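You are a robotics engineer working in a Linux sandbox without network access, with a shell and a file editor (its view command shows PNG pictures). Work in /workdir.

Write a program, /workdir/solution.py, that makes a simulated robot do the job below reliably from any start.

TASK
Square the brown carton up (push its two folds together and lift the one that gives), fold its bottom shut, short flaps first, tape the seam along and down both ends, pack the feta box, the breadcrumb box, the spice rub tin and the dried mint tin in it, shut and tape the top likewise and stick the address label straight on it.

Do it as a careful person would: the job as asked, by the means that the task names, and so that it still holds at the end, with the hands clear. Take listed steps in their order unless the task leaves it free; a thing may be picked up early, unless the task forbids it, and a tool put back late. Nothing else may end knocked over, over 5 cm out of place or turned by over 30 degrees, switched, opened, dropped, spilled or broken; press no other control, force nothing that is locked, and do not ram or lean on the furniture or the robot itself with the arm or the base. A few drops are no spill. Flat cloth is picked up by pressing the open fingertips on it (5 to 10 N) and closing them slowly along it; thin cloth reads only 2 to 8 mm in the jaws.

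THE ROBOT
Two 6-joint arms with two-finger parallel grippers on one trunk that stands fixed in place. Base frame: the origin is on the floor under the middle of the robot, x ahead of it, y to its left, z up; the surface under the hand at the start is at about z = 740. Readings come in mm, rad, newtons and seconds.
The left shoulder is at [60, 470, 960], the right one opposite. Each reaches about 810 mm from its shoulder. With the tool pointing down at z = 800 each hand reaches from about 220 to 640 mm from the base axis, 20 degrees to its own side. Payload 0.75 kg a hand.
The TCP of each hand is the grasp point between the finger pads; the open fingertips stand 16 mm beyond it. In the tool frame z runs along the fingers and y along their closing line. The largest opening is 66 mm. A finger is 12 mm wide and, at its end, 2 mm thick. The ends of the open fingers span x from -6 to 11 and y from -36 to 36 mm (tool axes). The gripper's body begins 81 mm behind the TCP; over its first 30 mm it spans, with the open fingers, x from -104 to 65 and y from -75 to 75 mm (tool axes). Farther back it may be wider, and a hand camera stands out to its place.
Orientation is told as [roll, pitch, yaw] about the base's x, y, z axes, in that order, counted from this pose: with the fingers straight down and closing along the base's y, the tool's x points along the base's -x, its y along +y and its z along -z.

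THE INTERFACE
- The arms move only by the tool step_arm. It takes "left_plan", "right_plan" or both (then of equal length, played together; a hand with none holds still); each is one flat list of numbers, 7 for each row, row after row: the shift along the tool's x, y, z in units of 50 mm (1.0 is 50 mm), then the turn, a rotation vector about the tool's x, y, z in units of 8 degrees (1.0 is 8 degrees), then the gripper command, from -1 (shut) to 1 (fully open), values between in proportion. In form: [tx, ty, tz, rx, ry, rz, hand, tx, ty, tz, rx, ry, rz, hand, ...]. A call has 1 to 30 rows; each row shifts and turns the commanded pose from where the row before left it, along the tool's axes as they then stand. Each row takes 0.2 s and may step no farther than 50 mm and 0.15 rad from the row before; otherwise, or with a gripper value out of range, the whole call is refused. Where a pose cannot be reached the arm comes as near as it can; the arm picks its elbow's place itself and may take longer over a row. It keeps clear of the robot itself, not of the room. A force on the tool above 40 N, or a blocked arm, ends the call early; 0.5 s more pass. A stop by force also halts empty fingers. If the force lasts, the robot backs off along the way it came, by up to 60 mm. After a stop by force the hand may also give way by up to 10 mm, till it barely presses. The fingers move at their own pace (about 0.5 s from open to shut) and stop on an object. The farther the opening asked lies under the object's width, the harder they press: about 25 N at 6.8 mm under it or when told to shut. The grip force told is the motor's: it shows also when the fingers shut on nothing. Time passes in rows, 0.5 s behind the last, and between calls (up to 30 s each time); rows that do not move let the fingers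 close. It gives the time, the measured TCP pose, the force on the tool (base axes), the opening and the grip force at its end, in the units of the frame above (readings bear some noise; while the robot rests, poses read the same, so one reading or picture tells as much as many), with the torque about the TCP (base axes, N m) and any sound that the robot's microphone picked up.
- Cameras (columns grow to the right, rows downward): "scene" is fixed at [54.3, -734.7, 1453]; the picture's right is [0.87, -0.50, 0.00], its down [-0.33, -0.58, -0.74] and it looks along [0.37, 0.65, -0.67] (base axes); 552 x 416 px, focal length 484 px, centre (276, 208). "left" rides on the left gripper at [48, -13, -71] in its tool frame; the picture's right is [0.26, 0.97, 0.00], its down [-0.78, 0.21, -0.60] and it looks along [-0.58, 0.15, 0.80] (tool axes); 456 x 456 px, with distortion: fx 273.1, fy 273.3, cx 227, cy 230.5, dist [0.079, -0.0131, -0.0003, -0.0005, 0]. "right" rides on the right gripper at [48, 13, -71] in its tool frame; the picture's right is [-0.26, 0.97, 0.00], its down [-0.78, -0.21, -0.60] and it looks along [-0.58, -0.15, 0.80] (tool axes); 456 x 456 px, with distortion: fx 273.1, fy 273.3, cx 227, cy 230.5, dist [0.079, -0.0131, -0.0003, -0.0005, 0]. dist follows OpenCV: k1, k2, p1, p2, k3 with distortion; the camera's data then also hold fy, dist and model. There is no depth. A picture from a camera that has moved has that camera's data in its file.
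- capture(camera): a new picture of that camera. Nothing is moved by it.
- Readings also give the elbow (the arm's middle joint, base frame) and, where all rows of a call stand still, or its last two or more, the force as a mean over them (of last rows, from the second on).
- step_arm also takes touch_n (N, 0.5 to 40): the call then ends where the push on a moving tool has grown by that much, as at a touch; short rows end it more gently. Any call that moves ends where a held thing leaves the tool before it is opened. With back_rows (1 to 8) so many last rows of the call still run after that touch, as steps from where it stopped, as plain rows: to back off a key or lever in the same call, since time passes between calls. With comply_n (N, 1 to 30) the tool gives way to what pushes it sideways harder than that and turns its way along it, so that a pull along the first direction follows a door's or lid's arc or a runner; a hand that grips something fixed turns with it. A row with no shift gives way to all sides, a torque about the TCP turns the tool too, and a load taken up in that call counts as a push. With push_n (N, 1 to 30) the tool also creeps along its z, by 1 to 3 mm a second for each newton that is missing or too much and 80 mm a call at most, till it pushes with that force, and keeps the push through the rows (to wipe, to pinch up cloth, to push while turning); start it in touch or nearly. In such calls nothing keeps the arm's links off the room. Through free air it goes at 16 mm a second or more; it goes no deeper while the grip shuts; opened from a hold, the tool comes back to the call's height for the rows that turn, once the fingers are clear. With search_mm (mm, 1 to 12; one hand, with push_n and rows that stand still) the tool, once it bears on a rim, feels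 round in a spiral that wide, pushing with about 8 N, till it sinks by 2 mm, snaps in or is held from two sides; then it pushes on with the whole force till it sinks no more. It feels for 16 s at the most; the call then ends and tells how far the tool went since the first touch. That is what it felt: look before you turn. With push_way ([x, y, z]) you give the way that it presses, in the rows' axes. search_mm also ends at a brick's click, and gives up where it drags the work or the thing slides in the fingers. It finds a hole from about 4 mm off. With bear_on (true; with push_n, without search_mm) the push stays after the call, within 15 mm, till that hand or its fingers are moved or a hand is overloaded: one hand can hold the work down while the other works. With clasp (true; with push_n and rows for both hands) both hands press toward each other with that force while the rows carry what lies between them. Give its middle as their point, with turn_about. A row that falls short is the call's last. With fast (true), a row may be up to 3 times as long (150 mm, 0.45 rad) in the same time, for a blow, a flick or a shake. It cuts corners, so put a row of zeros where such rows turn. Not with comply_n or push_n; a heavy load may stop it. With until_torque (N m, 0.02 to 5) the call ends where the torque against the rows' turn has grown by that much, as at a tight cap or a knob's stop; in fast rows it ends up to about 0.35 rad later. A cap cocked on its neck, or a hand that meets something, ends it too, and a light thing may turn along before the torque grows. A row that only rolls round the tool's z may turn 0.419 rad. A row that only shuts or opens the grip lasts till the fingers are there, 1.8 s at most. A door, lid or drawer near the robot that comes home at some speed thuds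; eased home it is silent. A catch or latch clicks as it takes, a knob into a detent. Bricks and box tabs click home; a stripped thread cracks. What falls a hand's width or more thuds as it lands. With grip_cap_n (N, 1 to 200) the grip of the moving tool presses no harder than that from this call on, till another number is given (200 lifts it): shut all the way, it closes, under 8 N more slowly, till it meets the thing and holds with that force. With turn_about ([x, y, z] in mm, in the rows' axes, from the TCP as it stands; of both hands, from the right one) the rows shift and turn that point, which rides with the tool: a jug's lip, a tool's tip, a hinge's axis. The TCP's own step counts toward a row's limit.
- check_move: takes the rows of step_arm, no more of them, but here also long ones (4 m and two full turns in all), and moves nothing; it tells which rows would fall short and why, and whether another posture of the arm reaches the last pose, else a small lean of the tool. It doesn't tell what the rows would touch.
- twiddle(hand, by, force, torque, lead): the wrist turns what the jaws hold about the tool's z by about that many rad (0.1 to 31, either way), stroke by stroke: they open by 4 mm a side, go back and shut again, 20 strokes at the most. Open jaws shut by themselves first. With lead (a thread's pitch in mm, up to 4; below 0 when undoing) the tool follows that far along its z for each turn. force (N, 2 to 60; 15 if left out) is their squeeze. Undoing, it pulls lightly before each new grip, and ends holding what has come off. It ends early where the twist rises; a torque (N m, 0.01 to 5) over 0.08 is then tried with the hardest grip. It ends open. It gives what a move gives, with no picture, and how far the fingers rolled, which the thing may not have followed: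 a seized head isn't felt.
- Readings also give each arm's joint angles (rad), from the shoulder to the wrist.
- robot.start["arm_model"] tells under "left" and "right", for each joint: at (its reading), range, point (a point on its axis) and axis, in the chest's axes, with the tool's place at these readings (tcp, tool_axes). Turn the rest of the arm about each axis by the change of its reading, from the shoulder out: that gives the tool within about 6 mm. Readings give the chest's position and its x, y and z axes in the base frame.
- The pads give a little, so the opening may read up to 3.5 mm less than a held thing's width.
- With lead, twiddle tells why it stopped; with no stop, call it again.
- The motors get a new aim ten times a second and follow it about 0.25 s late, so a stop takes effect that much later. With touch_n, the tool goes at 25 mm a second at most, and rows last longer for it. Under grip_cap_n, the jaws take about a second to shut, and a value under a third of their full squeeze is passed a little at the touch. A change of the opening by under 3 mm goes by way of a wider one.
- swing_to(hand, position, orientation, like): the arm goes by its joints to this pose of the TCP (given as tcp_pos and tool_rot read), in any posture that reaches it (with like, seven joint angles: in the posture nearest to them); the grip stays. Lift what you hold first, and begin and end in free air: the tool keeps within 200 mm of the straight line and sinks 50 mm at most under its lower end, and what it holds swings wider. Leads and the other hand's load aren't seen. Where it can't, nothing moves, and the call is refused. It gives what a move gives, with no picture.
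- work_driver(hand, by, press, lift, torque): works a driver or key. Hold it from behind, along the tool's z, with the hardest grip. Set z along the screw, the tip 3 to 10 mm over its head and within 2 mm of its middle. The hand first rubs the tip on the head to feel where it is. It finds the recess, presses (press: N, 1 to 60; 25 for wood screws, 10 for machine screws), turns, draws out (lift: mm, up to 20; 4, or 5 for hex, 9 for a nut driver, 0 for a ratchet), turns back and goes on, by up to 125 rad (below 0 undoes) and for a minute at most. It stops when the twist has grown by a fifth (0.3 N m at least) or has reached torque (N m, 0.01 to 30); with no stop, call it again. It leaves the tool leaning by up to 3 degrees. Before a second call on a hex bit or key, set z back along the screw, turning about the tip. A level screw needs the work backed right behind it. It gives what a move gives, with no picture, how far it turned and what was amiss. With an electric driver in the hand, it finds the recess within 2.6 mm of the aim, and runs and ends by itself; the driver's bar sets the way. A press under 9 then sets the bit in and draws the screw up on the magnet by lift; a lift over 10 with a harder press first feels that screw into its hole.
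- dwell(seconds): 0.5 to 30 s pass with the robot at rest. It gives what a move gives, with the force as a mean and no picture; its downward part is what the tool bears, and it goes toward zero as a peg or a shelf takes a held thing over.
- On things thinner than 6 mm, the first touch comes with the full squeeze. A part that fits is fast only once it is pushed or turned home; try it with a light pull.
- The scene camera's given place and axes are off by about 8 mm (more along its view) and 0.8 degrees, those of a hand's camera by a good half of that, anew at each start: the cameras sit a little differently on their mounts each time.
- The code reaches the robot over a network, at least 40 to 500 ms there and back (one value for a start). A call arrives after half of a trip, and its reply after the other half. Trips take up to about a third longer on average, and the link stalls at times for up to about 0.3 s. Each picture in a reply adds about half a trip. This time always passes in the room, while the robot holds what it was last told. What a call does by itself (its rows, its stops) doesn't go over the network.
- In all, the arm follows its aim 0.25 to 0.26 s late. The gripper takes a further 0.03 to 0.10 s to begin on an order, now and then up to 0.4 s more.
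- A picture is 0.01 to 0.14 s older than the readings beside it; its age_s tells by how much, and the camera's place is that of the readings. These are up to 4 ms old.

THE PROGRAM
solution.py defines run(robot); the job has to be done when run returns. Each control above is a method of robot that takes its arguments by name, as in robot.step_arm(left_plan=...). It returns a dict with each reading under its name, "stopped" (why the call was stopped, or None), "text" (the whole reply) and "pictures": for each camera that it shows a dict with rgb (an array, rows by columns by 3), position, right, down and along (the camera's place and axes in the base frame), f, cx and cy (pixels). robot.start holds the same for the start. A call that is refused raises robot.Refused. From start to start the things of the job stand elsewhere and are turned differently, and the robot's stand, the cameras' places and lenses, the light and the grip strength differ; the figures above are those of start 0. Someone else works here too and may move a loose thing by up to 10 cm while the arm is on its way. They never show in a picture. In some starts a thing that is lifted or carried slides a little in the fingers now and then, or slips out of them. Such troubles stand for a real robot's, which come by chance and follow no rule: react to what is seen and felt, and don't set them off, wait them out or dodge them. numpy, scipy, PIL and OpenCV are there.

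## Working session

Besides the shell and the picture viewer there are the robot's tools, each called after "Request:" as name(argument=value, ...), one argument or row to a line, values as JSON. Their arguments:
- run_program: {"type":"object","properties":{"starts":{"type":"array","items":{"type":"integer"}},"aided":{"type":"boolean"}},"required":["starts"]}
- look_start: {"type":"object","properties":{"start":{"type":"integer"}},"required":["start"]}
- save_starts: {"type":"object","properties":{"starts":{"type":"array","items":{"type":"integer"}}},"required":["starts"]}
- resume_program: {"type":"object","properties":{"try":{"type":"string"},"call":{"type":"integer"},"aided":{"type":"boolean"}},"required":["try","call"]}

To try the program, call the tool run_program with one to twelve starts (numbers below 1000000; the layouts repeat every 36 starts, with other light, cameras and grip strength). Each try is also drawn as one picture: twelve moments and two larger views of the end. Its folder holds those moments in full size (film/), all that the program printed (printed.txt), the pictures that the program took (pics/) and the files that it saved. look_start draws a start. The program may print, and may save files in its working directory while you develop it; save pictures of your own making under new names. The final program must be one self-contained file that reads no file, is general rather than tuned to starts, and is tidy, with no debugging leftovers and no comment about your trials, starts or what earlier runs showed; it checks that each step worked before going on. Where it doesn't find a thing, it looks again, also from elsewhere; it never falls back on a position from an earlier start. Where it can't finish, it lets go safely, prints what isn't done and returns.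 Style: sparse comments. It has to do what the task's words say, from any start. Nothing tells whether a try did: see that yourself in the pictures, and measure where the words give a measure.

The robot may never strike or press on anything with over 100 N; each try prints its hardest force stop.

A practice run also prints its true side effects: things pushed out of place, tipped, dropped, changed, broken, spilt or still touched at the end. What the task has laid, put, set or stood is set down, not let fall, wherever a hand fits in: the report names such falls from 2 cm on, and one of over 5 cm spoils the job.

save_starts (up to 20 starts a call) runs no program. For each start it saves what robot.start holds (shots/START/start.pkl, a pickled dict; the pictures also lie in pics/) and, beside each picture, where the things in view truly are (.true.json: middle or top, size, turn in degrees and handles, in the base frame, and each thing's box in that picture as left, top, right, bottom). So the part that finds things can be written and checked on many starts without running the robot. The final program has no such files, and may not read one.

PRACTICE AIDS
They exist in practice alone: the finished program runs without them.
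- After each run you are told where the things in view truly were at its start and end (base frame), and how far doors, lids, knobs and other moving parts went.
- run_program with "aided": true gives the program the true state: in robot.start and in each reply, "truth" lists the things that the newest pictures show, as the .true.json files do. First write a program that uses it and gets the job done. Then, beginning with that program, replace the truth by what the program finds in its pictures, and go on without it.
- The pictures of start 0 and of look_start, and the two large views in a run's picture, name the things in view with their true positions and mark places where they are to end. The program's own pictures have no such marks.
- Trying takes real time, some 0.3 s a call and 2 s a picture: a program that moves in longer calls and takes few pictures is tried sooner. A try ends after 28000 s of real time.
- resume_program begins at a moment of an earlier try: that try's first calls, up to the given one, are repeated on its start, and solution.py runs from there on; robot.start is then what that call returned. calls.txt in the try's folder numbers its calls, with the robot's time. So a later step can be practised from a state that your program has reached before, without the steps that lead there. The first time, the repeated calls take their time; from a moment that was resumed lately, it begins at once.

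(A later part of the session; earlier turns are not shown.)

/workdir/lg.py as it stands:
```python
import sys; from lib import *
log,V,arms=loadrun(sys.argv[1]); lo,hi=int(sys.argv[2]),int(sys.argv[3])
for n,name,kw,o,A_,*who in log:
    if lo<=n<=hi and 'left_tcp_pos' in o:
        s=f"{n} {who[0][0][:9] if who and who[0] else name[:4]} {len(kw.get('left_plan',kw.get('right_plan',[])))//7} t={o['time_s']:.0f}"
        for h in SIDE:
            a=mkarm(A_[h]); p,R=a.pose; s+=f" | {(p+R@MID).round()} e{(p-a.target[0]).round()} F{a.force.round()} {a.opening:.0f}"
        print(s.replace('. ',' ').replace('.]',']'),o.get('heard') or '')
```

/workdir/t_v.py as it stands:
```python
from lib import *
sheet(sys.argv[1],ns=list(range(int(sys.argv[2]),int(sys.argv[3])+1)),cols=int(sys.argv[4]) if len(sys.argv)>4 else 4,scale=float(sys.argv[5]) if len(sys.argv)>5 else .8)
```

```bash
cd /workdir && cat src/pack.py
```

```text
def floor_at(rig, point):
    return BOARD if clearance(A([[point[0], point[1], TABLE + 4]]), rig.world['board']) < -3 else TABLE


def ground(rig, item):
    """Settles what the item stands on: the table, the board, or else another item."""
    if item.floor <= BOARD or clearance(item.boxes()[0].edges(), rig.obstacles(item.name, 'board')) > 8:
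        item.floor = floor_at(rig, item.centre)
    rig.world[item.name] = item.boxes()


def find_again(rig, item):
    inspect(rig, item)
    ground(rig, item)


def pick_up(rig, arm, item, toward, grip):
    rig.travel(arm, rig.choose(arm, {0: item.way(item.foot, toward, grip)}, (item.name, 'table'))[1], 1.0)
    toward -= item.turn
    for height, slack in ((36, 30), (0, 12)):
        confirm(rig, item, arm, slack)
        ground(rig, item)
        rig.go(arm, item.hold(item.foot, item.turn + toward, grip, height), speed=18 if height else 10)
        if height:
            rig.settle(arm)
    rig.fingers(arm, 0)
    if not item.round and abs(arm.opening - item.size[2] + 1) < 4:
        item.size = item.size[[0, 2, 1]]
    if abs(arm.opening - item.size[1] + 1) > 5:
        rig.fingers(arm, 66)
        raise Failed(f'the {item.name} is not in the hand')
    p, R = arm.target
    arm.take(item, 0.12, 15 * EZ, (item.boxes()[0].edges() - p) @ R)
    del rig.world[item.name]
    rig.go(arm, item.hold(item.foot, item.turn + toward, grip, 70), speed=18)


def set_down(rig, arm, item, foot, toward, grip, approach=(EZ * 70, EZ * 14)):
    """Lowers the item by the offsets in approach to its place, and lets go."""
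    stops = [item.hold(foot + offset, toward, grip) for offset in approach]
    rig.travel(arm, rig.choose(arm, {0: stops}, ('table', 'carton'))[1], speed=30)
    for stop in stops[1:]:
        rig.go(arm, stop, speed=18)
        rig.settle(arm, tolerance=1.6)
    rig.go(arm, item.hold(foot, toward, grip, -1, 4), speed=5)
    if arm.miss[2] > 12:
        rig.go(arm, stops[1], speed=12)
        raise Failed(f'the {item.name} does not go down')
    arm.unload()
    rig.go(arm, item.hold(foot, toward, grip)._replace(grip=1.0), rest=2)
    item.place((foot[0], foot[1], toward))
    item.floor = foot[2]
    rig.world[item.name] = item.boxes()
    rig.go(arm, item.hold(foot, toward, grip, 25), stops[0], speed=15)


def reaches(rig, arm, item, foot, toward, grip, height=90):
    return rig.rate(arm, item.way(foot, toward, grip, height), (item.name, 'table', 'arm'))[0]


def free_spots(rig, item):
    """Places between the arms where the item would stand free and level, with its heading there."""
    spots, xs = [], max(275, rig.edge + 30) + A([0, 25, 50, 85, 125])
    for x, y, h in itertools.product(xs, range(-120, 91, 15), (60,) if item.round else (45, 90, 0, 135)):
        foot = A([x, y, floor_at(rig, (x, y))])
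        points = Box(foot + EZ * 20, rot(EZ, h), item.size + [12, 12, 0]).edges()
        base = [foot + heading(a) * 35 for a in range(0, 360, 45)] if foot[2] == BOARD else points[points[:, 2] < foot[2] + 10]
        free = clearance(points, rig.obstacles(item.name, 'board'))
        if free > 4 and all(floor_at(rig, p) == foot[2] for p in base):
            spots.append((abs(y - 10) + abs(x - rig.edge - 75) - 4 * min(free, 25) + max(0, rig.edge - points[:, 0].min()) * 3, h, foot))
    return [spot[1:] for spot in sorted(spots, key=lambda spot: spot[0])]


def next_move(rig, item, foot, toward):
    """Hand, heading, grip and (for the left hand) the spot at which the right one can take over; or None."""
    left, right = rig.left, rig.right

    def best_hold(arm, foot, holds, height=90):
        best = -99.0, holds[0]
        for h, grip in holds:
            most = 10 - max(0, grip[1] - grips[0][1]) / 7
            if most > best[0]:
                best = max(best, (min(most, reaches(rig, arm, item, foot, h, grip, height)), (h, grip)), key=lambda pair: pair[0])
        return best

    options = [(k, 0) for k in (0, 8, 13, 18)] if item.round else [(k, d) for d in (0, 12, 20, 26) for k in (0, 8, 15)]
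    rated = {grip: reaches(rig, right, item, foot, toward, grip, 60) for grip in options}
    grips = [grip for grip in sorted(options, key=lambda grip: -min(rated[grip], 11)) if rated[grip] > min(8, max(rated.values()) - 4)]
    score, hold = best_hold(right, item.foot, [(h, grip) for grip in grips for h in item.headings()])
    if score > 3.5:
        return right, *hold, None
    takes = [best_hold(left, item.foot, [(h, (k, 0)) for h in item.headings()]) for k in (0, 15, -15, 30, -30)]
    best = 5.5, None
    for h, spot in free_spots(rig, item):
        ends = [h + turn for turn in (range(0, 360, 45) if item.round else (0, 180))]
        limit = best_hold(right, spot, [(end, grip) for grip in grips for end in ends])[0]
        for score, take in takes:
            if min(limit, score) > best[0]:
                there, (end, _) = best_hold(left, spot, [(end, take[1]) for end in ends], 70)
                best = max(best, (min(limit, score, there), (left, *take, (spot, end))), key=lambda pair: pair[0])
        if best[0] >= 10:
            break
    return best[1]


def place_for(box, item, packed):
    """Foot and heading in the carton: the boxes are stacked at its front, the tins at its back."""
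    foot = box.at(0, 49 if item.round else -32, 4 - box.height)
    return foot + EZ * sum(other.size[2] for other in packed if math.dist(other.centre, foot) < 45), box.turn + 90


def put_in(rig, box, item, foot, toward):
    rim, inward = box.at(0, 0, 0)[2] - foot[2], box.n * (-1 if item.round else 1)
    over = [EZ * (rim + 85) + inward * 14, EZ * (rim + 14) + inward * 14, EZ * (rim - 6) + inward * 12, EZ * (rim - 10)]
    set_down(rig, rig.right, item, foot, toward, item.grip, over + [EZ * 12] * int(rim > 30))
    if item.shows_in(rig.look(rig.right)):
        return True
    point_camera(rig, rig.right, foot + EZ * item.size[2], 280, [(k, toward + h, 0) for k in (0, 5) for h in (0, 20, -20)])
    return item.shows_in(rig.look(rig.right))


def pack(rig, box, item, packed):
    """Tells whether the item has got into the carton."""
    left, right = rig.left, rig.right
    for _ in range(8):
        place = place_for(box, item, packed)
        with recovering(rig):
            if left.load:
                set_down(rig, left, item, item.foot, item.turn, item.grip)
            if item.size[2] > item.size[0]:
                tip_over(rig, item)
                continue
            if not right.load:
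                move = next_move(rig, item, *place)
                if not move:
                    return clearance(item.foot[None] + EZ * 20, box.block(0)) < -15
                arm, toward, item.grip, spot = move
                rig.travel(left if arm is right else right, PARKED)
                pick_up(rig, arm, item, toward, item.grip)
                if spot:
                    set_down(rig, left, item, *spot, item.grip)
                    continue
            if put_in(rig, box, item, *place):
                return True
        if not left.load and not right.load:
            find_again(rig, item)
        inspect(rig, box)
    raise Failed(f'the {item.name} is not in the carton')


def shove(rig, item, start, shift, force):
    """Moves the item with the shut fingers from start, pressing down with the force."""
    arm, other = (rig.left, rig.right) if start[1] > 0 else (rig.right, rig.left)
    end, down = start + shift, -EZ * force
    points = (start + EZ * 45, SLACK), (start, down), (end, unit(shift) * 3 + down), (end + EZ * 45, SLACK)
    ways = {(k, h): [at(p, lean(k, heading(bearing(start - shoulder(arm.hand)) + h)), SHUT, push, UNDER) for p, push in points]
            for k in (5, 18, 30) for h in (0, 30, -30, 60, -60)}
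    pick, q = rig.choose(arm, ways, (item.name, 'arm'))
    rig.travel(other, PARKED)
    rig.travel(arm, q, SHUT)
    rig.settle(arm, tolerance=2.0)
    rig.go(arm, *ways[pick][1:], speed=6)


def tip_over(rig, item):
    """Lays a box flat that stands on its end, to the side where there is more room."""
    def room(ahead):
        points = Box(item.foot + ahead * 65 + EZ * 30, item.axes, item.flat).edges()
        return min(clearance(points, rig.obstacles(item.name, 'board')), 2 * (points[:, 0].min() - rig.edge))

    ahead = max((item.e, -item.e), key=room)
    shove(rig, item, item.foot + EZ * (item.size[2] - 14) - ahead * 42, ahead * 68, 0)
    find_again(rig, item)


def make_room(rig, box, rest, packed):
    """Slides one of the goods to where a hand can take it."""
    for length, item, way in itertools.product((25, 45, 70), rest, (90, -90, 0, 180, 45, -45, 135, -135)):
        shift, there = heading(item.turn + way) * length, copy.copy(item)
        there.place(item.pose + shift)
        path = item.boxes()[0].edges() + np.linspace(0, 1, 5)[:, None, None] * shift
        room = [clearance(points, rig.obstacles(item.name, 'board' if item.floor > TABLE else None)) for points in path]
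        level = floor_at(rig, there.centre + unit(shift) * 15) == item.floor and path[-1, :, 0].min() > rig.edge
        if level and min(room) > min(room[0], 6) - 1 and next_move(rig, there, *place_for(box, item, packed)):
            with recovering(rig):
                shove(rig, item, item.foot + EZ * item.size[2] - unit(shift) * 10, shift, 9)
            break
    for item in rest:
        with contextlib.suppress(Failed):
            find_again(rig, item)


def pack_all(rig, box, goods):
    """In the given order, unless one has to make room for another."""
    packed, rest = [], list(goods)
    for _ in range(12):
        item = next((item for item in rest if next_move(rig, item, *place_for(box, item, packed))), None)
        if item is None:
            make_room(rig, box, rest, packed)
        elif pack(rig, box, item, packed):
            packed.append(item)
            rest.remove(item)
        if not rest:
            for item in goods:
                del rig.world[item.name]
            inspect(rig, box)
            return
    raise Failed(f'the {rest[0].name} is out of reach')
```

```bash
cd /workdir && python3 lg.py 075_start233 160 236 | cut -c1-220; python3 t_v.py 075_start233 205 236
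```

```text
160 take_gun 2 t=380 | [ 355 -175  929] e[-3  1 -1] F[ 1 -4 29] 66 | [ 401 -745  752] e[-0 -1 -1] F[-3  3  4] 22 
161 take_gun 4 t=382 | [ 355 -175  929] e[-3  1 -1] F[ 2 -4 29] 66 | [ 399 -745  785] e[-2 -1 -3] F[  5  -6 -11] 22 
162 run_route 30 t=389 | [ 355 -174  930] e[-3  2 -0] F[ 1 -4 28] 66 | [ 593 -496 1052] e[-1 -1 -4] F[ 0 -1 -9] 22 
163 run_route 26 t=395 | [ 355 -174  929] e[-3  2 -1] F[ 0 -2 27] 66 | [ 531 -323 1137] e[ 1 -0 -6] F[11 -0  1] 22 
164 aim_gun 1 t=396 | [ 355 -174  929] e[-3  2 -1] F[ 1 -1 28] 66 | [ 530 -323 1137] e[ 0 -0 -6] F[11  0  1] 22 
165 aim_gun 1 t=397 | [ 355 -174  929] e[-3  2 -1] F[ 0 -2 26] 66 | [ 530 -321 1143] e[0 1 1] F[ 2  0 -7] 22 
167 aim_gun 2 t=399 | [ 355 -174  929] e[-3  2 -1] F[ 0 -2 27] 66 | [ 531 -320 1142] e[-1  0  0] F[ -9  -2 -10] 22 
169 start_tap 8 t=402 | [ 355 -174  929] e[-3  2 -1] F[-0 -2 27] 66 | [ 528 -320 1045] e[-1 -1 -2] F[ 1 -0  0] 22 
170 start_tap 1 t=403 | [ 355 -174  929] e[-3  2 -1] F[ 0 -1 27] 66 | [ 530 -319 1046] e[ 1  0 -1] F[-9 -1 -7] 22 
171 start_tap 7 t=405 | [ 355 -174  929] e[-3  2 -1] F[-0 -1 27] 66 | [ 508 -299 1040] e[-6  4 -7] F[12 -2 -4] 24 
172 start_tap 7 t=408 | [ 355 -174  929] e[-3  2 -1] F[-0 -1 27] 66 | [ 507 -296 1087] e[-6  7 -0] F[  4  -1 -10] 24 rip
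173 cross_edg 17 t=412 | [ 355 -174  929] e[-3  2 -1] F[ 0  0 27] 66 | [ 479 -272 1112] e[-8  4  2] F[ 6  1 13] 22 snap, rip
174 draw_tape 9 t=415 | [ 355 -173  928] e[-3  2 -2] F[ 0 -1 27] 66 | [ 425 -221 1111] e[-5  0  2] F[ 6  2 14] 22 rip, rip
175 tear_off 20 t=419 | [ 355 -173  928] e[-3  2 -2] F[ 0  0 28] 66 | [ 399 -191 1225] e[-0  0 -2] F[ -5  -6 -11] 22 snap
177 withdraw 11 t=423 | [ 337 -155 1020] e[-0  1 -1] F[ 1 -0 -5] 66 | [ 400 -191 1225] e[ 0  0 -2] F[ -3  -4 -10] 22 
178 run_route 30 t=430 | [ 336 -156 1024] e[-2  0  4] F[ 2 -4 -3] 66 | [ 572 -660 1236] e[-2 -1 -6] F[ 1 -0 -1] 22 
179 run_route 30 t=437 | [ 336 -156 1027] e[-2  0  6] F[ 2 -5 -1] 66 | [ 449 -729  833] e[-3 -1 -1] F[ 2 -1 -1] 22 
180 run_route 6 t=439 | [ 336 -156 1027] e[-2  0  6] F[ 1 -6 -1] 66 | [ 401 -745  786] e[ 1 -1  1] F[ 2 -1 -1] 22 
181 lay_gun_d 6 t=441 | [ 336 -156 1029] e[-2  0  9] F[ 1 -6 -1] 66 | [ 398 -745  752] e[-2 -1  2] F[-5  7 12] 22 
182 lay_gun_d 2 t=442 | [ 336 -156 1029] e[-2  0  9] F[ 2 -6 -1] 66 | [ 398 -745  752] e[-2 -1  2] F[-3  4 12] 22 
183 lay_gun_d 2 t=444 | [ 336 -156 1030] e[-2  0 10] F[ 2 -4 -2] 66 | [ 398 -745  751] e[-2 -1  1] F[-3  5 10] 44 
184 lay_gun_d 4 t=445 | [ 336 -156 1030] e[-2  0 10] F[ 2 -4 -1] 66 | [ 397 -747  794] e[-3 -3 -1] F[ 3 -7 -6] 44 
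185 lay_gun_d 3 t=447 | [ 336 -156 1030] e[-2  0 10] F[ 1 -5 -0] 66 | [ 397 -745  848] e[-3 -1 -2] F[-1  1 -5] 44 
187 run_route 30 t=455 | [ 336 -155 1032] e[-2  1 12] F[ 1 -4 -0] 66 | [ 322 -276 1188] e[-1  1 -2] F[ 0  1 -6] 66 
188 run_route 4 t=456 | [ 336 -155 1032] e[-2  1 12] F[-0 -5 -1] 66 | [ 289 -280 1226] e[ 1 -0 -0] F[ 1  0 -5] 66 
189 run_route 7 t=458 | [ 281   -9 1152] e[-1  2 -4] F[ 0 -4 -2] 66 | [ 289 -281 1226] e[ 1 -0  0] F[ 1 -0 -4] 66 
192 run_route 8 t=462 | [ 355 -175 1006] e[-3  1 -0] F[-5 16 -2] 66 | [ 288 -281 1228] e[ 0 -1  2] F[ 1  1 -2] 66 
193 hold_seam 1 t=464 | [ 358 -178 1007] e[ 0 -2  1] F[-4 18 -3] 66 | [ 288 -281 1228] e[ 0 -1  2] F[ 2  1 -2] 66 
194 hold_seam 12 t=467 | [ 359 -177  929] e[ 2 -1 -0] F[  3 -13  30] 66 | [ 288 -281 1229] e[-0 -1  3] F[ 2  0 -1] 66 
195 run_route 30 t=474 | [ 359 -176  929] e[ 1  0 -1] F[ 2 -8 29] 66 | [ 493 -614  934] e[0 1 0] F[ 0 -1  3] 48 
196 run_route 7 t=476 | [ 359 -176  929] e[ 1  0 -1] F[ 2 -6 28] 66 | [ 401 -748  853] e[ 0 -4  0] F[ 1 -1  4] 48 
198 take_gun 2 t=478 | [ 358 -176  929] e[ 1  0 -1] F[ 1 -6 28] 66 | [ 401 -746  809] e[-0 -2  1] F[ 0 -2  3] 48 
199 take_gun 1 t=479 | [ 358 -176  929] e[ 1  0 -1] F[ 1 -4 28] 66 | [ 401 -744  806] e[-1  0 -2] F[ 0 -1  3] 48 
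200 take_gun 1 t=480 | [ 358 -176  929] e[ 1  0 -1] F[ 1 -5 28] 66 | [ 403 -742  807] e[ 1  2 -1] F[ 3 -2 -5] 48 
201 take_gun 1 t=481 | [ 358 -176  929] e[ 1  0 -1] F[ 2 -5 28] 66 | [ 401 -744  807] e[-1  0 -0] F[ 1 -1 -5] 48 
203 take_gun 6 t=484 | [ 358 -176  929] e[ 1  0 -1] F[-1  1 28] 66 | [ 398 -744  753] e[-2  0  1] F[-3  5  5] 48 
204 take_gun 1 t=485 | [ 358 -176  929] e[ 1  0 -1] F[-1 -1 27] 66 | [ 401 -743  753] e[0 0 0] F[-3  5  4] 48 
205 take_gun 2 t=487 | [ 358 -176  929] e[ 1  0 -1] F[ 0  1 27] 66 | [ 401 -744  753] e[ 1 -0  0] F[-3  5  5] 22 
206 take_gun 4 t=488 | [ 358 -176  929] e[ 1  0 -1] F[-0 -0 28] 66 | [ 399 -746  784] e[-1 -2 -3] F[  5  -7 -11] 22 
207 run_route 30 t=495 | [ 358 -176  930] e[1 0 0] F[ 0 -0 27] 66 | [ 592 -497 1050] e[-1 -0 -5] F[  1  -0 -10] 22 
208 run_route 26 t=501 | [ 358 -176  930] e[1 0 0] F[ 0  1 27] 66 | [ 529 -321 1139] e[-1  2 -4] F[11  2 -0] 22 
209 aim_gun 1 t=502 | [ 358 -176  930] e[1 0 0] F[ 0  0 27] 66 | [ 529 -321 1138] e[-1  2 -4] F[10  1 -0] 22 
210 aim_gun 1 t=503 | [ 358 -176  930] e[1 0 0] F[ 0 -0 28] 66 | [ 530 -324 1145] e[ 0 -1  2] F[ 2 -1 -8] 22 
212 aim_gun 2 t=505 | [ 358 -176  930] e[1 0 0] F[-1  1 28] 66 | [ 529 -324 1144] e[-1 -1  1] F[ -9  -2 -10] 22 
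214 start_tap 8 t=508 | [ 358 -176  930] e[1 0 0] F[-0  0 27] 66 | [ 528 -323 1048] e[ 1 -1 -0] F[ 3 -0  4] 22 
215 start_tap 7 t=510 | [ 359 -175  930] e[2 1 0] F[-0 -2 27] 66 | [ 500 -296 1051] e[-10  10   3] F[9 1 3] 22 
216 start_tap 7 t=513 | [ 358 -176  930] e[1 0 0] F[-0  0 27] 66 | [ 501 -295 1093] e[-9 11  5] F[-0 -1 -8] 21 
217 start_tap 6 t=514 | [ 360 -175  930] e[0 0 0] F[ 1 -2  2] 66 | [ 525 -320 1078] e[0 0 0] F[-4 -1 -4] 0 
219 withdraw 7 t=517 | [ 341 -156 1039] e[ 1 -0 19] F[ 0 -1 -4] 66 | [ 525 -320 1079] e[ 0 -0  1] F[-3  0 -3] 0 
220 run_route 10 t=520 | [ 339 -156 1041] e[-0 -1 21] F[ 0 -1 -4] 66 | [ 365 -499 1062] e[2 1 9] F[7 0 3] 66 
221 run_route 0 t=521 | [ 339 -156 1042] e[-0 -1 21] F[ 0 -2 -4] 66 | [ 363 -501 1058] e[-1 -0  5] F[ 0 -0  4] 66 
223 run_route 9 t=525 | [ 339 -156 1044] e[-0 -1 23] F[ 2 -6 -1] 66 | [ 382 -595 1053] e[-1  0 -0] F[-6  4 -5] 66 
225 run_route 17 t=532 | [ 338 -156 1047] e[-2 -1 27] F[ 3 -6 -1] 66 | [ 424 -425 1053] e[ 0 -1 -0] F[-7 -4 -4] 66 
227 run_route 10 t=537 | [ 338 -156 1048] e[-2 -1 28] F[ 2 -6 -1] 66 | [ 361 -391 1053] e[-0 -0 -1] F[7 2 4] 66 
229 run_route 7 t=542 | [ 338 -156 1051] e[-2 -0 30] F[ 1 -5 -2] 66 | [ 378 -618 1053] e[-0 -2  0] F[-6  4 -4] 66 
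231 run_route 5 t=547 | [ 338 -156 1052] e[-2 -0 32] F[ 1 -5 -0] 66 | [ 482 -505 1054] e[-0 -1  0] F[-10  -0  -5] 66 
234 run_route 21 t=556 | [ 364  392 1087] e[2 2 4] F[ 8 -3  4] 66 | [ 484 -505 1055] e[ 1 -1  2] F[-4  1 -2] 66 
235 run_route 0 t=557 | [ 362  390 1086] e[0 0 3] F[3 0 3] 66 | [ 484 -505 1055] e[ 1 -1  2] F[-4 -0 -2] 66 
236 run_route 5 t=559 | [ 361  390 1085] e[-0  1  2] F[3 1 2] 66 | [ 364 -391 1083] e[ 2 -2  0] F[8 1 3] 66 
```

View /workdir/v/a.png

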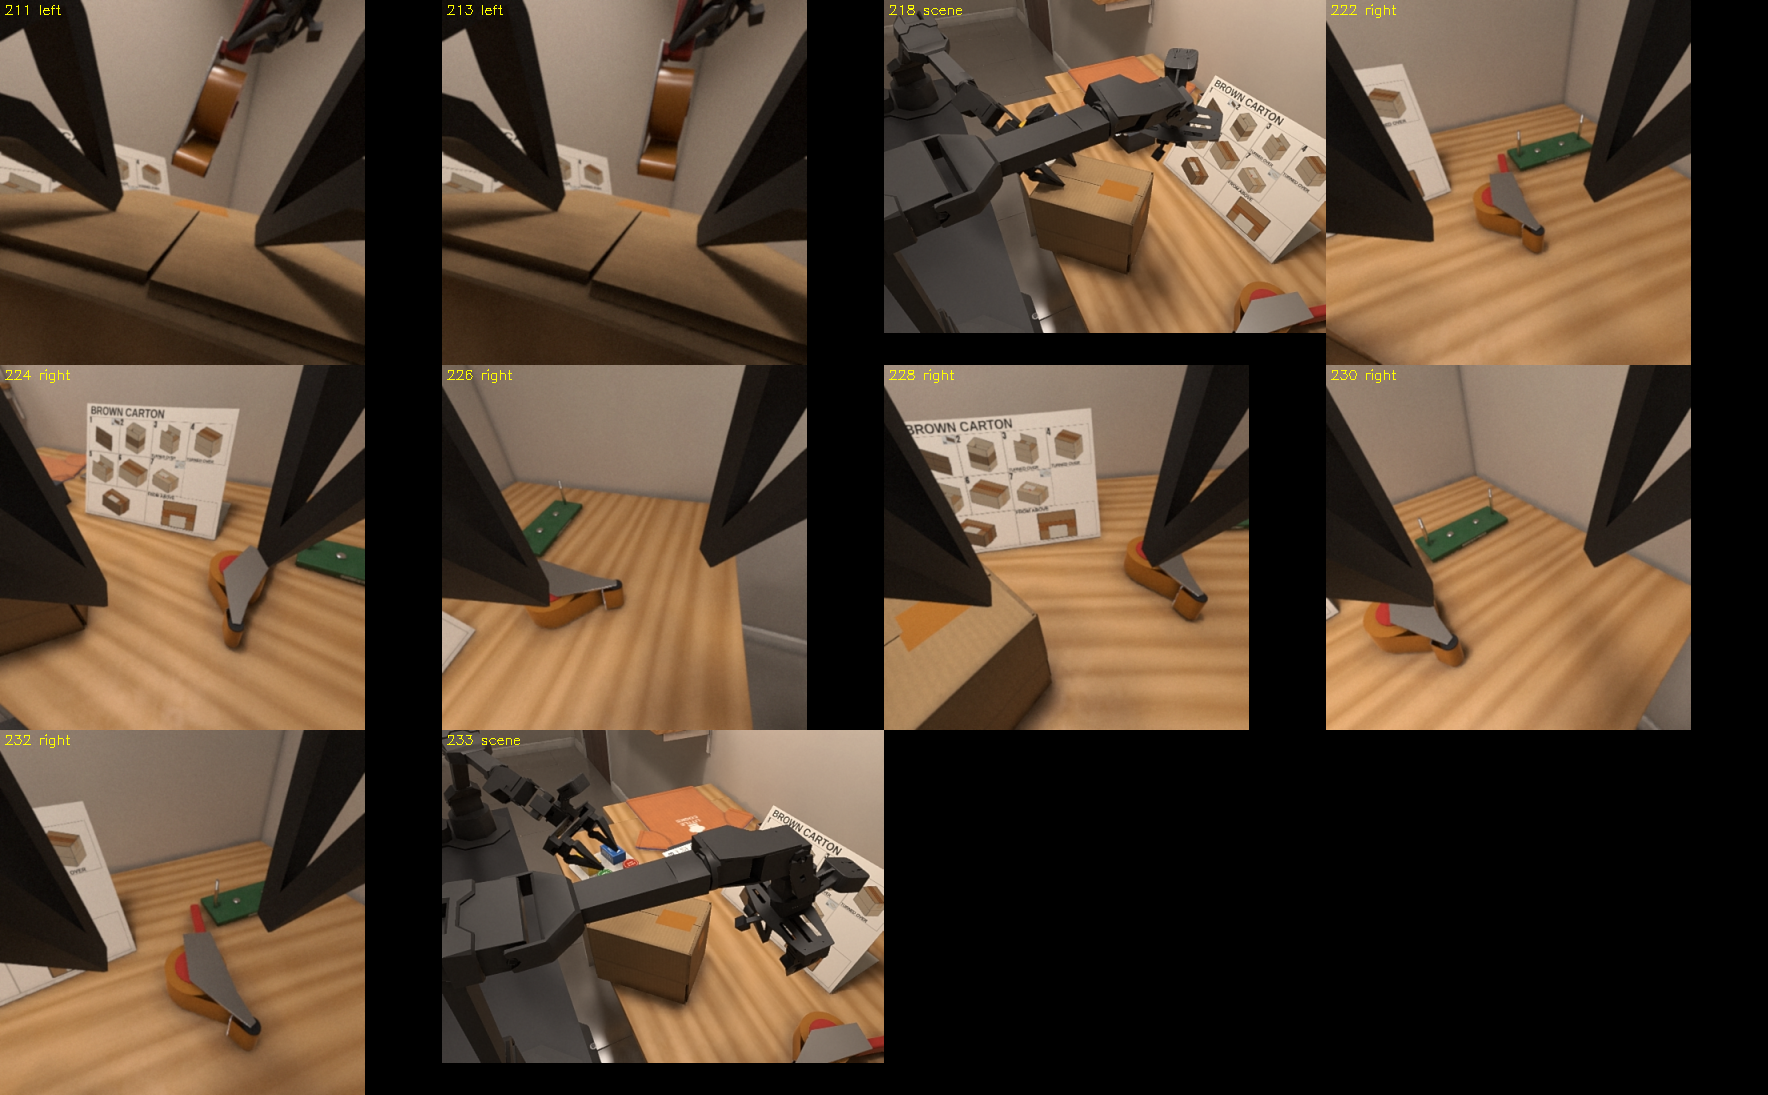

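```bash
cd /workdir && cat src/tape.py; ls runs/075_start233 runs/075_start233/film
```

```text
ASIDE = (430, -730, -5)
# How far the roller goes down the near end and the far one; the top's strip stops short of the bottom's.
TAPE_ENDS = {'bottom': (-50, -46), 'top': (-45, -37)}


def hold_seam(rig, box):
    left = rig.left
    ways = {(k, h): [at(box.at(-58, 0, z), lean(k, heading(box.turn + h)), 1.0, tip=UNDER) for z in (85, LID)]
            for k in (54, 60) for h in (0, 8, -8, 16, -16, -25)}
    pick, q = rig.choose(left, ways)
    rig.travel(left, q, 1.0)
    rig.settle(left, tolerance=2.0)
    down = ways[pick][1]
    rig.go(left, down._replace(push=-EZ * 10), down._replace(push=-EZ * 22), speed=9)
    if left.miss[2] > 10:
        raise Failed('the flaps do not go flat')
    rig.world['carton'] = box.block(LID)


def reach_gun(rig, gun, height, grip=None):
    """Takes the right hand over the gun's place; returns by how much it has to be skewed to spare the wrist."""
    ways = {skew: [gun.skewed(skew).over(z) for z in (height, 0)] for skew in (0, 7, -7, 14, -14, 21, -21)}
    skew, q = rig.choose(rig.right, ways, (gun.name, 'table', 'carton'), enough=6)
    rig.travel(rig.right, q, grip, speed=24 if rig.right.load else 36)
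    return skew


def take_gun(rig, gun):
    right = rig.right
    gun.hold, gun.grip = GUN_HOLD, GUN_GRIP
    skew = reach_gun(rig, gun, 100, grip_for(48))
    confirm(rig, gun, right, 30)
    rig.go(right, gun.skewed(skew).over(55))
    rig.settle(right)
    confirm(rig, gun, right, 14)
    gun.home = gun.pose if gun.home is None else gun.home
    rig.go(right, gun.skewed(skew).over(0), speed=10)
    rig.settle(right)
    rig.fingers(right, 0)
    if not 17 < right.opening < 27:
        rig.fingers(right, 48)
        raise Failed('the tape gun is not in the hand')
    gun.place(gun.skewed(skew).pose)
    gun.load(right)
    del rig.world[gun.name]
    rig.go(right, gun.over(35), speed=10)


def lay_gun_down(rig, gun, pose):
    right = rig.right
    gun.place(pose)
    gun.place(gun.skewed(reach_gun(rig, gun, 35)).pose)
    rig.settle(right, tolerance=2.5)
    with contextlib.suppress(Stopped):
        rig.go(right, gun.over(0, 3), speed=6)
    right.unload()
    rig.world[gun.name] = gun.boxes()
    rig.play({right: right.wait(2)})
    rig.fingers(right, 44)
    rig.go(right, gun.over(45), speed=12)
    rig.go(right, gun.over(100))


def bring_gun(rig, gun, pose):
    """Sees to it that the gun lies at the pose, whether it is in the hand or elsewhere."""
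    for _ in range(5):
        with recovering(rig):
            if not rig.right.load:
                take_gun(rig, gun)
            lay_gun_down(rig, gun, pose)
        if not rig.right.load:
            locate(rig, gun, [rig.look(rig.right)], 300)
            if math.dist(gun.pose[:2], pose[:2]) < 30 and abs(wrap(gun.turn - pose[2])) < 25:
                return
    raise Failed('the tape gun does not lie where it should')


def tape_colour(view):
    hue, sat, val = cv2.split(cv2.cvtColor(view.rgb, cv2.COLOR_RGB2HSV).astype(np.float32))
    return np.clip((sat - 130) / 50, 0, 1) * (hue > 6) * (hue < 24) * (val > 25)


def gun_error(view, gun, pose):
    """How far the roller lies off along its axle, and the droop, from the tape's edges; None if unseen."""
    p, R = pose
    rows = A([(141, -59), (135, -58), (126, -56), (55, -39), (45, -42), (35, -43), (20, -41)], float)
    z = np.arange(-90.0, 91)
    points = np.dstack([np.repeat(rows[:, None], len(z), 1), np.tile(z, (len(rows), 1))])
    seen = view.sample(tape_colour(view), p + (points - gun.hold) @ gun.grip @ R.T)
    band = np.r_[[-1 / 20] * 10, [0] * 2, [1 / 45] * 45, [0] * 2, [-1 / 20] * 10]
    fits = [np.convolve(row, band, 'same') for row in seen]
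    shift, droop = np.meshgrid(np.arange(-55, 30, 0.5), np.arange(-8, 20, 0.25))
    score = np.mean([np.interp(shift + (141 - x) * np.sin(np.radians(droop)), z, fit) for x, fit in zip(rows[:, 0], fits)], 0)
    score -= 0.0004 * np.abs(shift + 175 * np.sin(np.radians(droop)))
    if score.max() < 0.55:
        return None
    best = score > score.max() - 0.03
    return shift[best].mean(), droop[best].mean()


def pin_aside(rig, box):
    left = rig.left
    rig.world['lane'] = [span((-330, 120), (-32, 32), (-100, 260)).moved(box.at(0, 0, 0), box.axes)]
    ways = {(k, h): [at(box.at(-62, 58, z), lean(k, heading(box.turn + h)), SHUT, tip=UNDER) for z in (LID + 25, LID)]
            for h in (-46, -38, -54, -30) for k in (56, 62)}
    pick, q = rig.choose(left, ways)
    del rig.world['lane']
    p, R = left.target
    rig.go(left, Stop(p + EZ * 10, R), Stop(p + EZ * 30, R), speed=10)
    rig.play({left: left.swing([q], 25, SHUT)})
    rig.settle(left, tolerance=2.0)
    rig.go(left, ways[pick][1]._replace(push=-EZ * 20), speed=8)


def aim_gun(rig, box, gun):
    right = rig.right
    way = [gun.on(box, 155, 45, 5), gun.on(box, 131, -50, 5), gun.on(box, 0, 12, 22), gun.on(box, -118, 12, 34), gun.on(box, -131, -48, 66)]
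    rig.travel(right, rig.choose(right, {0: way}, ('carton', 'table', 'arm', 'leaflet'))[1], speed=24)
    for x, z in ((155, 45), (155, 45), (130, 70), (100, 50)):
        rig.go(right, gun.on(box, x, z, 5), speed=12)
        rig.settle(right, tolerance=2.5)
        error = gun_error(rig.look(rig.left), gun, right.pose)
        if error:
            gun.correct(*error)
            gun.load(right)
            if abs(error[0]) < 8:
                return
    raise Failed('the roller of the tape gun is not in sight')


def start_tape(rig, box, gun):
    right, low = rig.right, TAPE_ENDS[box.side][0]
    rig.go(right, *gun.run(box, (155, 30, 5), (152, low, 5)), speed=14)
    for press in (8, 11, 13):
        rig.settle(right, tolerance=2.5)
        rig.heard.clear()
        rig.go(right, gun.on(box, 130.5, low, 5, press), speed=5, rest=2)
        rig.go(right, gun.on(box, 130.5, -10, 5, press, 4), speed=6)
        if 'rip' in rig.heard:
            return
        rig.go(right, *gun.run(box, (150, -10, 5), (150, low, 5)), speed=10)
    raise Failed('the tape does not take')


def cross_edge(rig, box, gun, width):
    """Where the roller catches on the edge, the gun turns in the fingers and pries them open."""
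    for rise in (17, 25):
        rig.go(rig.right, *gun.run(box, (127, rise - 13, 5, 7, 3), (123, rise, 5, 6, 2), (111, rise - 1, 6, 5, -1), (101, 12, 8, 4, -11)), speed=4)
        if rig.right.opening < width + 0.7:
            return
    raise Failed('the roller does not get over the edge')


def draw_tape(rig, box, gun, width):
    """Over the near edge, along the seam and down the far end; tells whether the strip is in one piece."""
    right, low = rig.right, TAPE_ENDS[box.side][1]

    def roll(*points, speed=9):
        rig.go(right, *gun.run(box, *points), speed=speed)
        if 'snap' in rig.heard or right.opening > width + 3:
            raise Failed('the tape does not run along the seam')

    rig.heard.clear()
    cross_edge(rig, box, gun, width)
    roll((35, 12, 12, 4, -11))
    pin_aside(rig, box)
    roll((-50, 12, 15, 4, -11), (-100, 12, 18, 3, -9))
    level = right.miss[2]
    for x in range(-113, -145, -5):
        roll((x, 12, 19, 3, -9), speed=5)
        if right.miss[2] < level - 6:
            break
    if right.miss[2] > level - 3.5:
        raise Failed('the roller does not find the far edge')
    rig.go(right, *gun.run(box, (-131, 3, 30, -1, -7), (-130.5, -2, 50, -5, -5), (-130.5, -4, 72, -7, -4),
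                           (-130.5, -18, 70, -10, -4), (-130.5, -28, 68, -12, -3)), speed=7, turn=4)
    whole = 'snap' not in rig.heard
    rig.go(right, gun.on(box, -130.5, low, 66, -12, -3), speed=7, rest=1)
    rig.go(right, *gun.run(box, (-131, low + 2, 60, -6), (-165, low, 52), (-170, 60, 52)), speed=10, turn=4, rest=2)
    for z in (90, 130):
        if rig.heard[-1:] != ['snap']:
            rig.go(right, gun.on(box, -170, z, 45), speed=10, rest=4)
    if 'snap' not in rig.heard:
        raise Failed('the tape is not cut')
    return whole


def tear_off(rig, box, gun):
    """Lifts the gun from wherever it got stuck, which cuts the tape."""
    p, R = rig.right.target
    x, _, z = (p + R @ rig.right.tip - box.at(0, 0, LID)) @ box.axes
    if abs(x) < 200 and z < 40:
        x, tilt = x + 25 * np.sign(x) * (z < 5 or x > 90), 20 if x > -110 or z > 5 else 55
        rig.go(rig.right, *gun.run(box, (x, z, tilt), (x, 45, tilt), (x, 135, np.interp(x, [-100, 30], [45, 25]))), speed=10, turn=4, rest=3)


def view_ends(rig, box):
    for arm, side in ((rig.left, -1), (rig.right, 1)):
        options = [(k, box.turn + 90 + 90 * side + h, 0) for k in (40, 48, 32, 56) for h in (0, -20, 20, -40, 40)]
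        point_camera(rig, arm, box.at(side * 119, 0, -20), 270, options)
        yield rig.look(arm)


def shows_tape(views, box):
    """Whether the middle is yellower than the card beside it, all along the seam and down both ends."""
    def share(path, views):
        points = A([[box.at(x, y, z) for y in (-10, 10, -42, 42)] for x, z in path])
        colours = A([view.sample(cv2.blur(view.rgb, (3, 3)).astype(float), points) + 5 for view in views])
        warmth = np.log(colours[..., 0] / colours[..., 2])
        return ((warmth[..., :2].min(-1) - warmth[..., 2:].max(-1)).max(0) > 0.22).mean()

    ends = [share([(side * 118.5, z) for z in range(-4, -36, -5)], [view]) for side, view in zip((-1, 1), views)]
    return min(share([(x, LID) for x in range(-105, 106, 10)], views), *ends) > 0.85


def lay_strip(rig, box, gun):
    hold_seam(rig, box)
    take_gun(rig, gun)
    aim_gun(rig, box, gun)
    width = rig.right.opening
    try:
        start_tape(rig, box, gun)
        return draw_tape(rig, box, gun, width)
    except Failed:
        if rig.right.opening > 12:
            tear_off(rig, box, gun)
        raise


def tape_seam(rig, box, gun):
    for _ in range(6):
        whole = False
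        centre_up(rig, box)
        with recovering(rig):
            whole = lay_strip(rig, box, gun)
            withdraw(rig, rig.left, EZ * 60 - box.e * 30)
            rig.travel(rig.left, PARKED, 1.0)
        if rig.right.load:
            bring_gun(rig, gun, gun.home if whole and box.side == 'top' else ASIDE)
        else:
            locate(rig, gun, reach=300)
        box.long = [90.0] * 2
        views = inspect(rig, box)[1]
        if whole and shows_tape([*view_ends(rig, box), *views], box):
            return
    raise Failed(f'the {box.side} seam is not taped')
runs/075_start233:
calls.txt
ck_1.pkl
ck_2.pkl
ck_3.pkl
ck_4.pkl
film
film.png
log.pkl
notes.txt
pics
printed.txt
solution.py

runs/075_start233/film:
00_0s.png
01_30s.png
02_59s.png
03_94s.png
04_124s.png
05_163s.png
06_217s.png
07_262s.png
08_329s.png
09_399s.png
10_495s.png
11_559s.png
```

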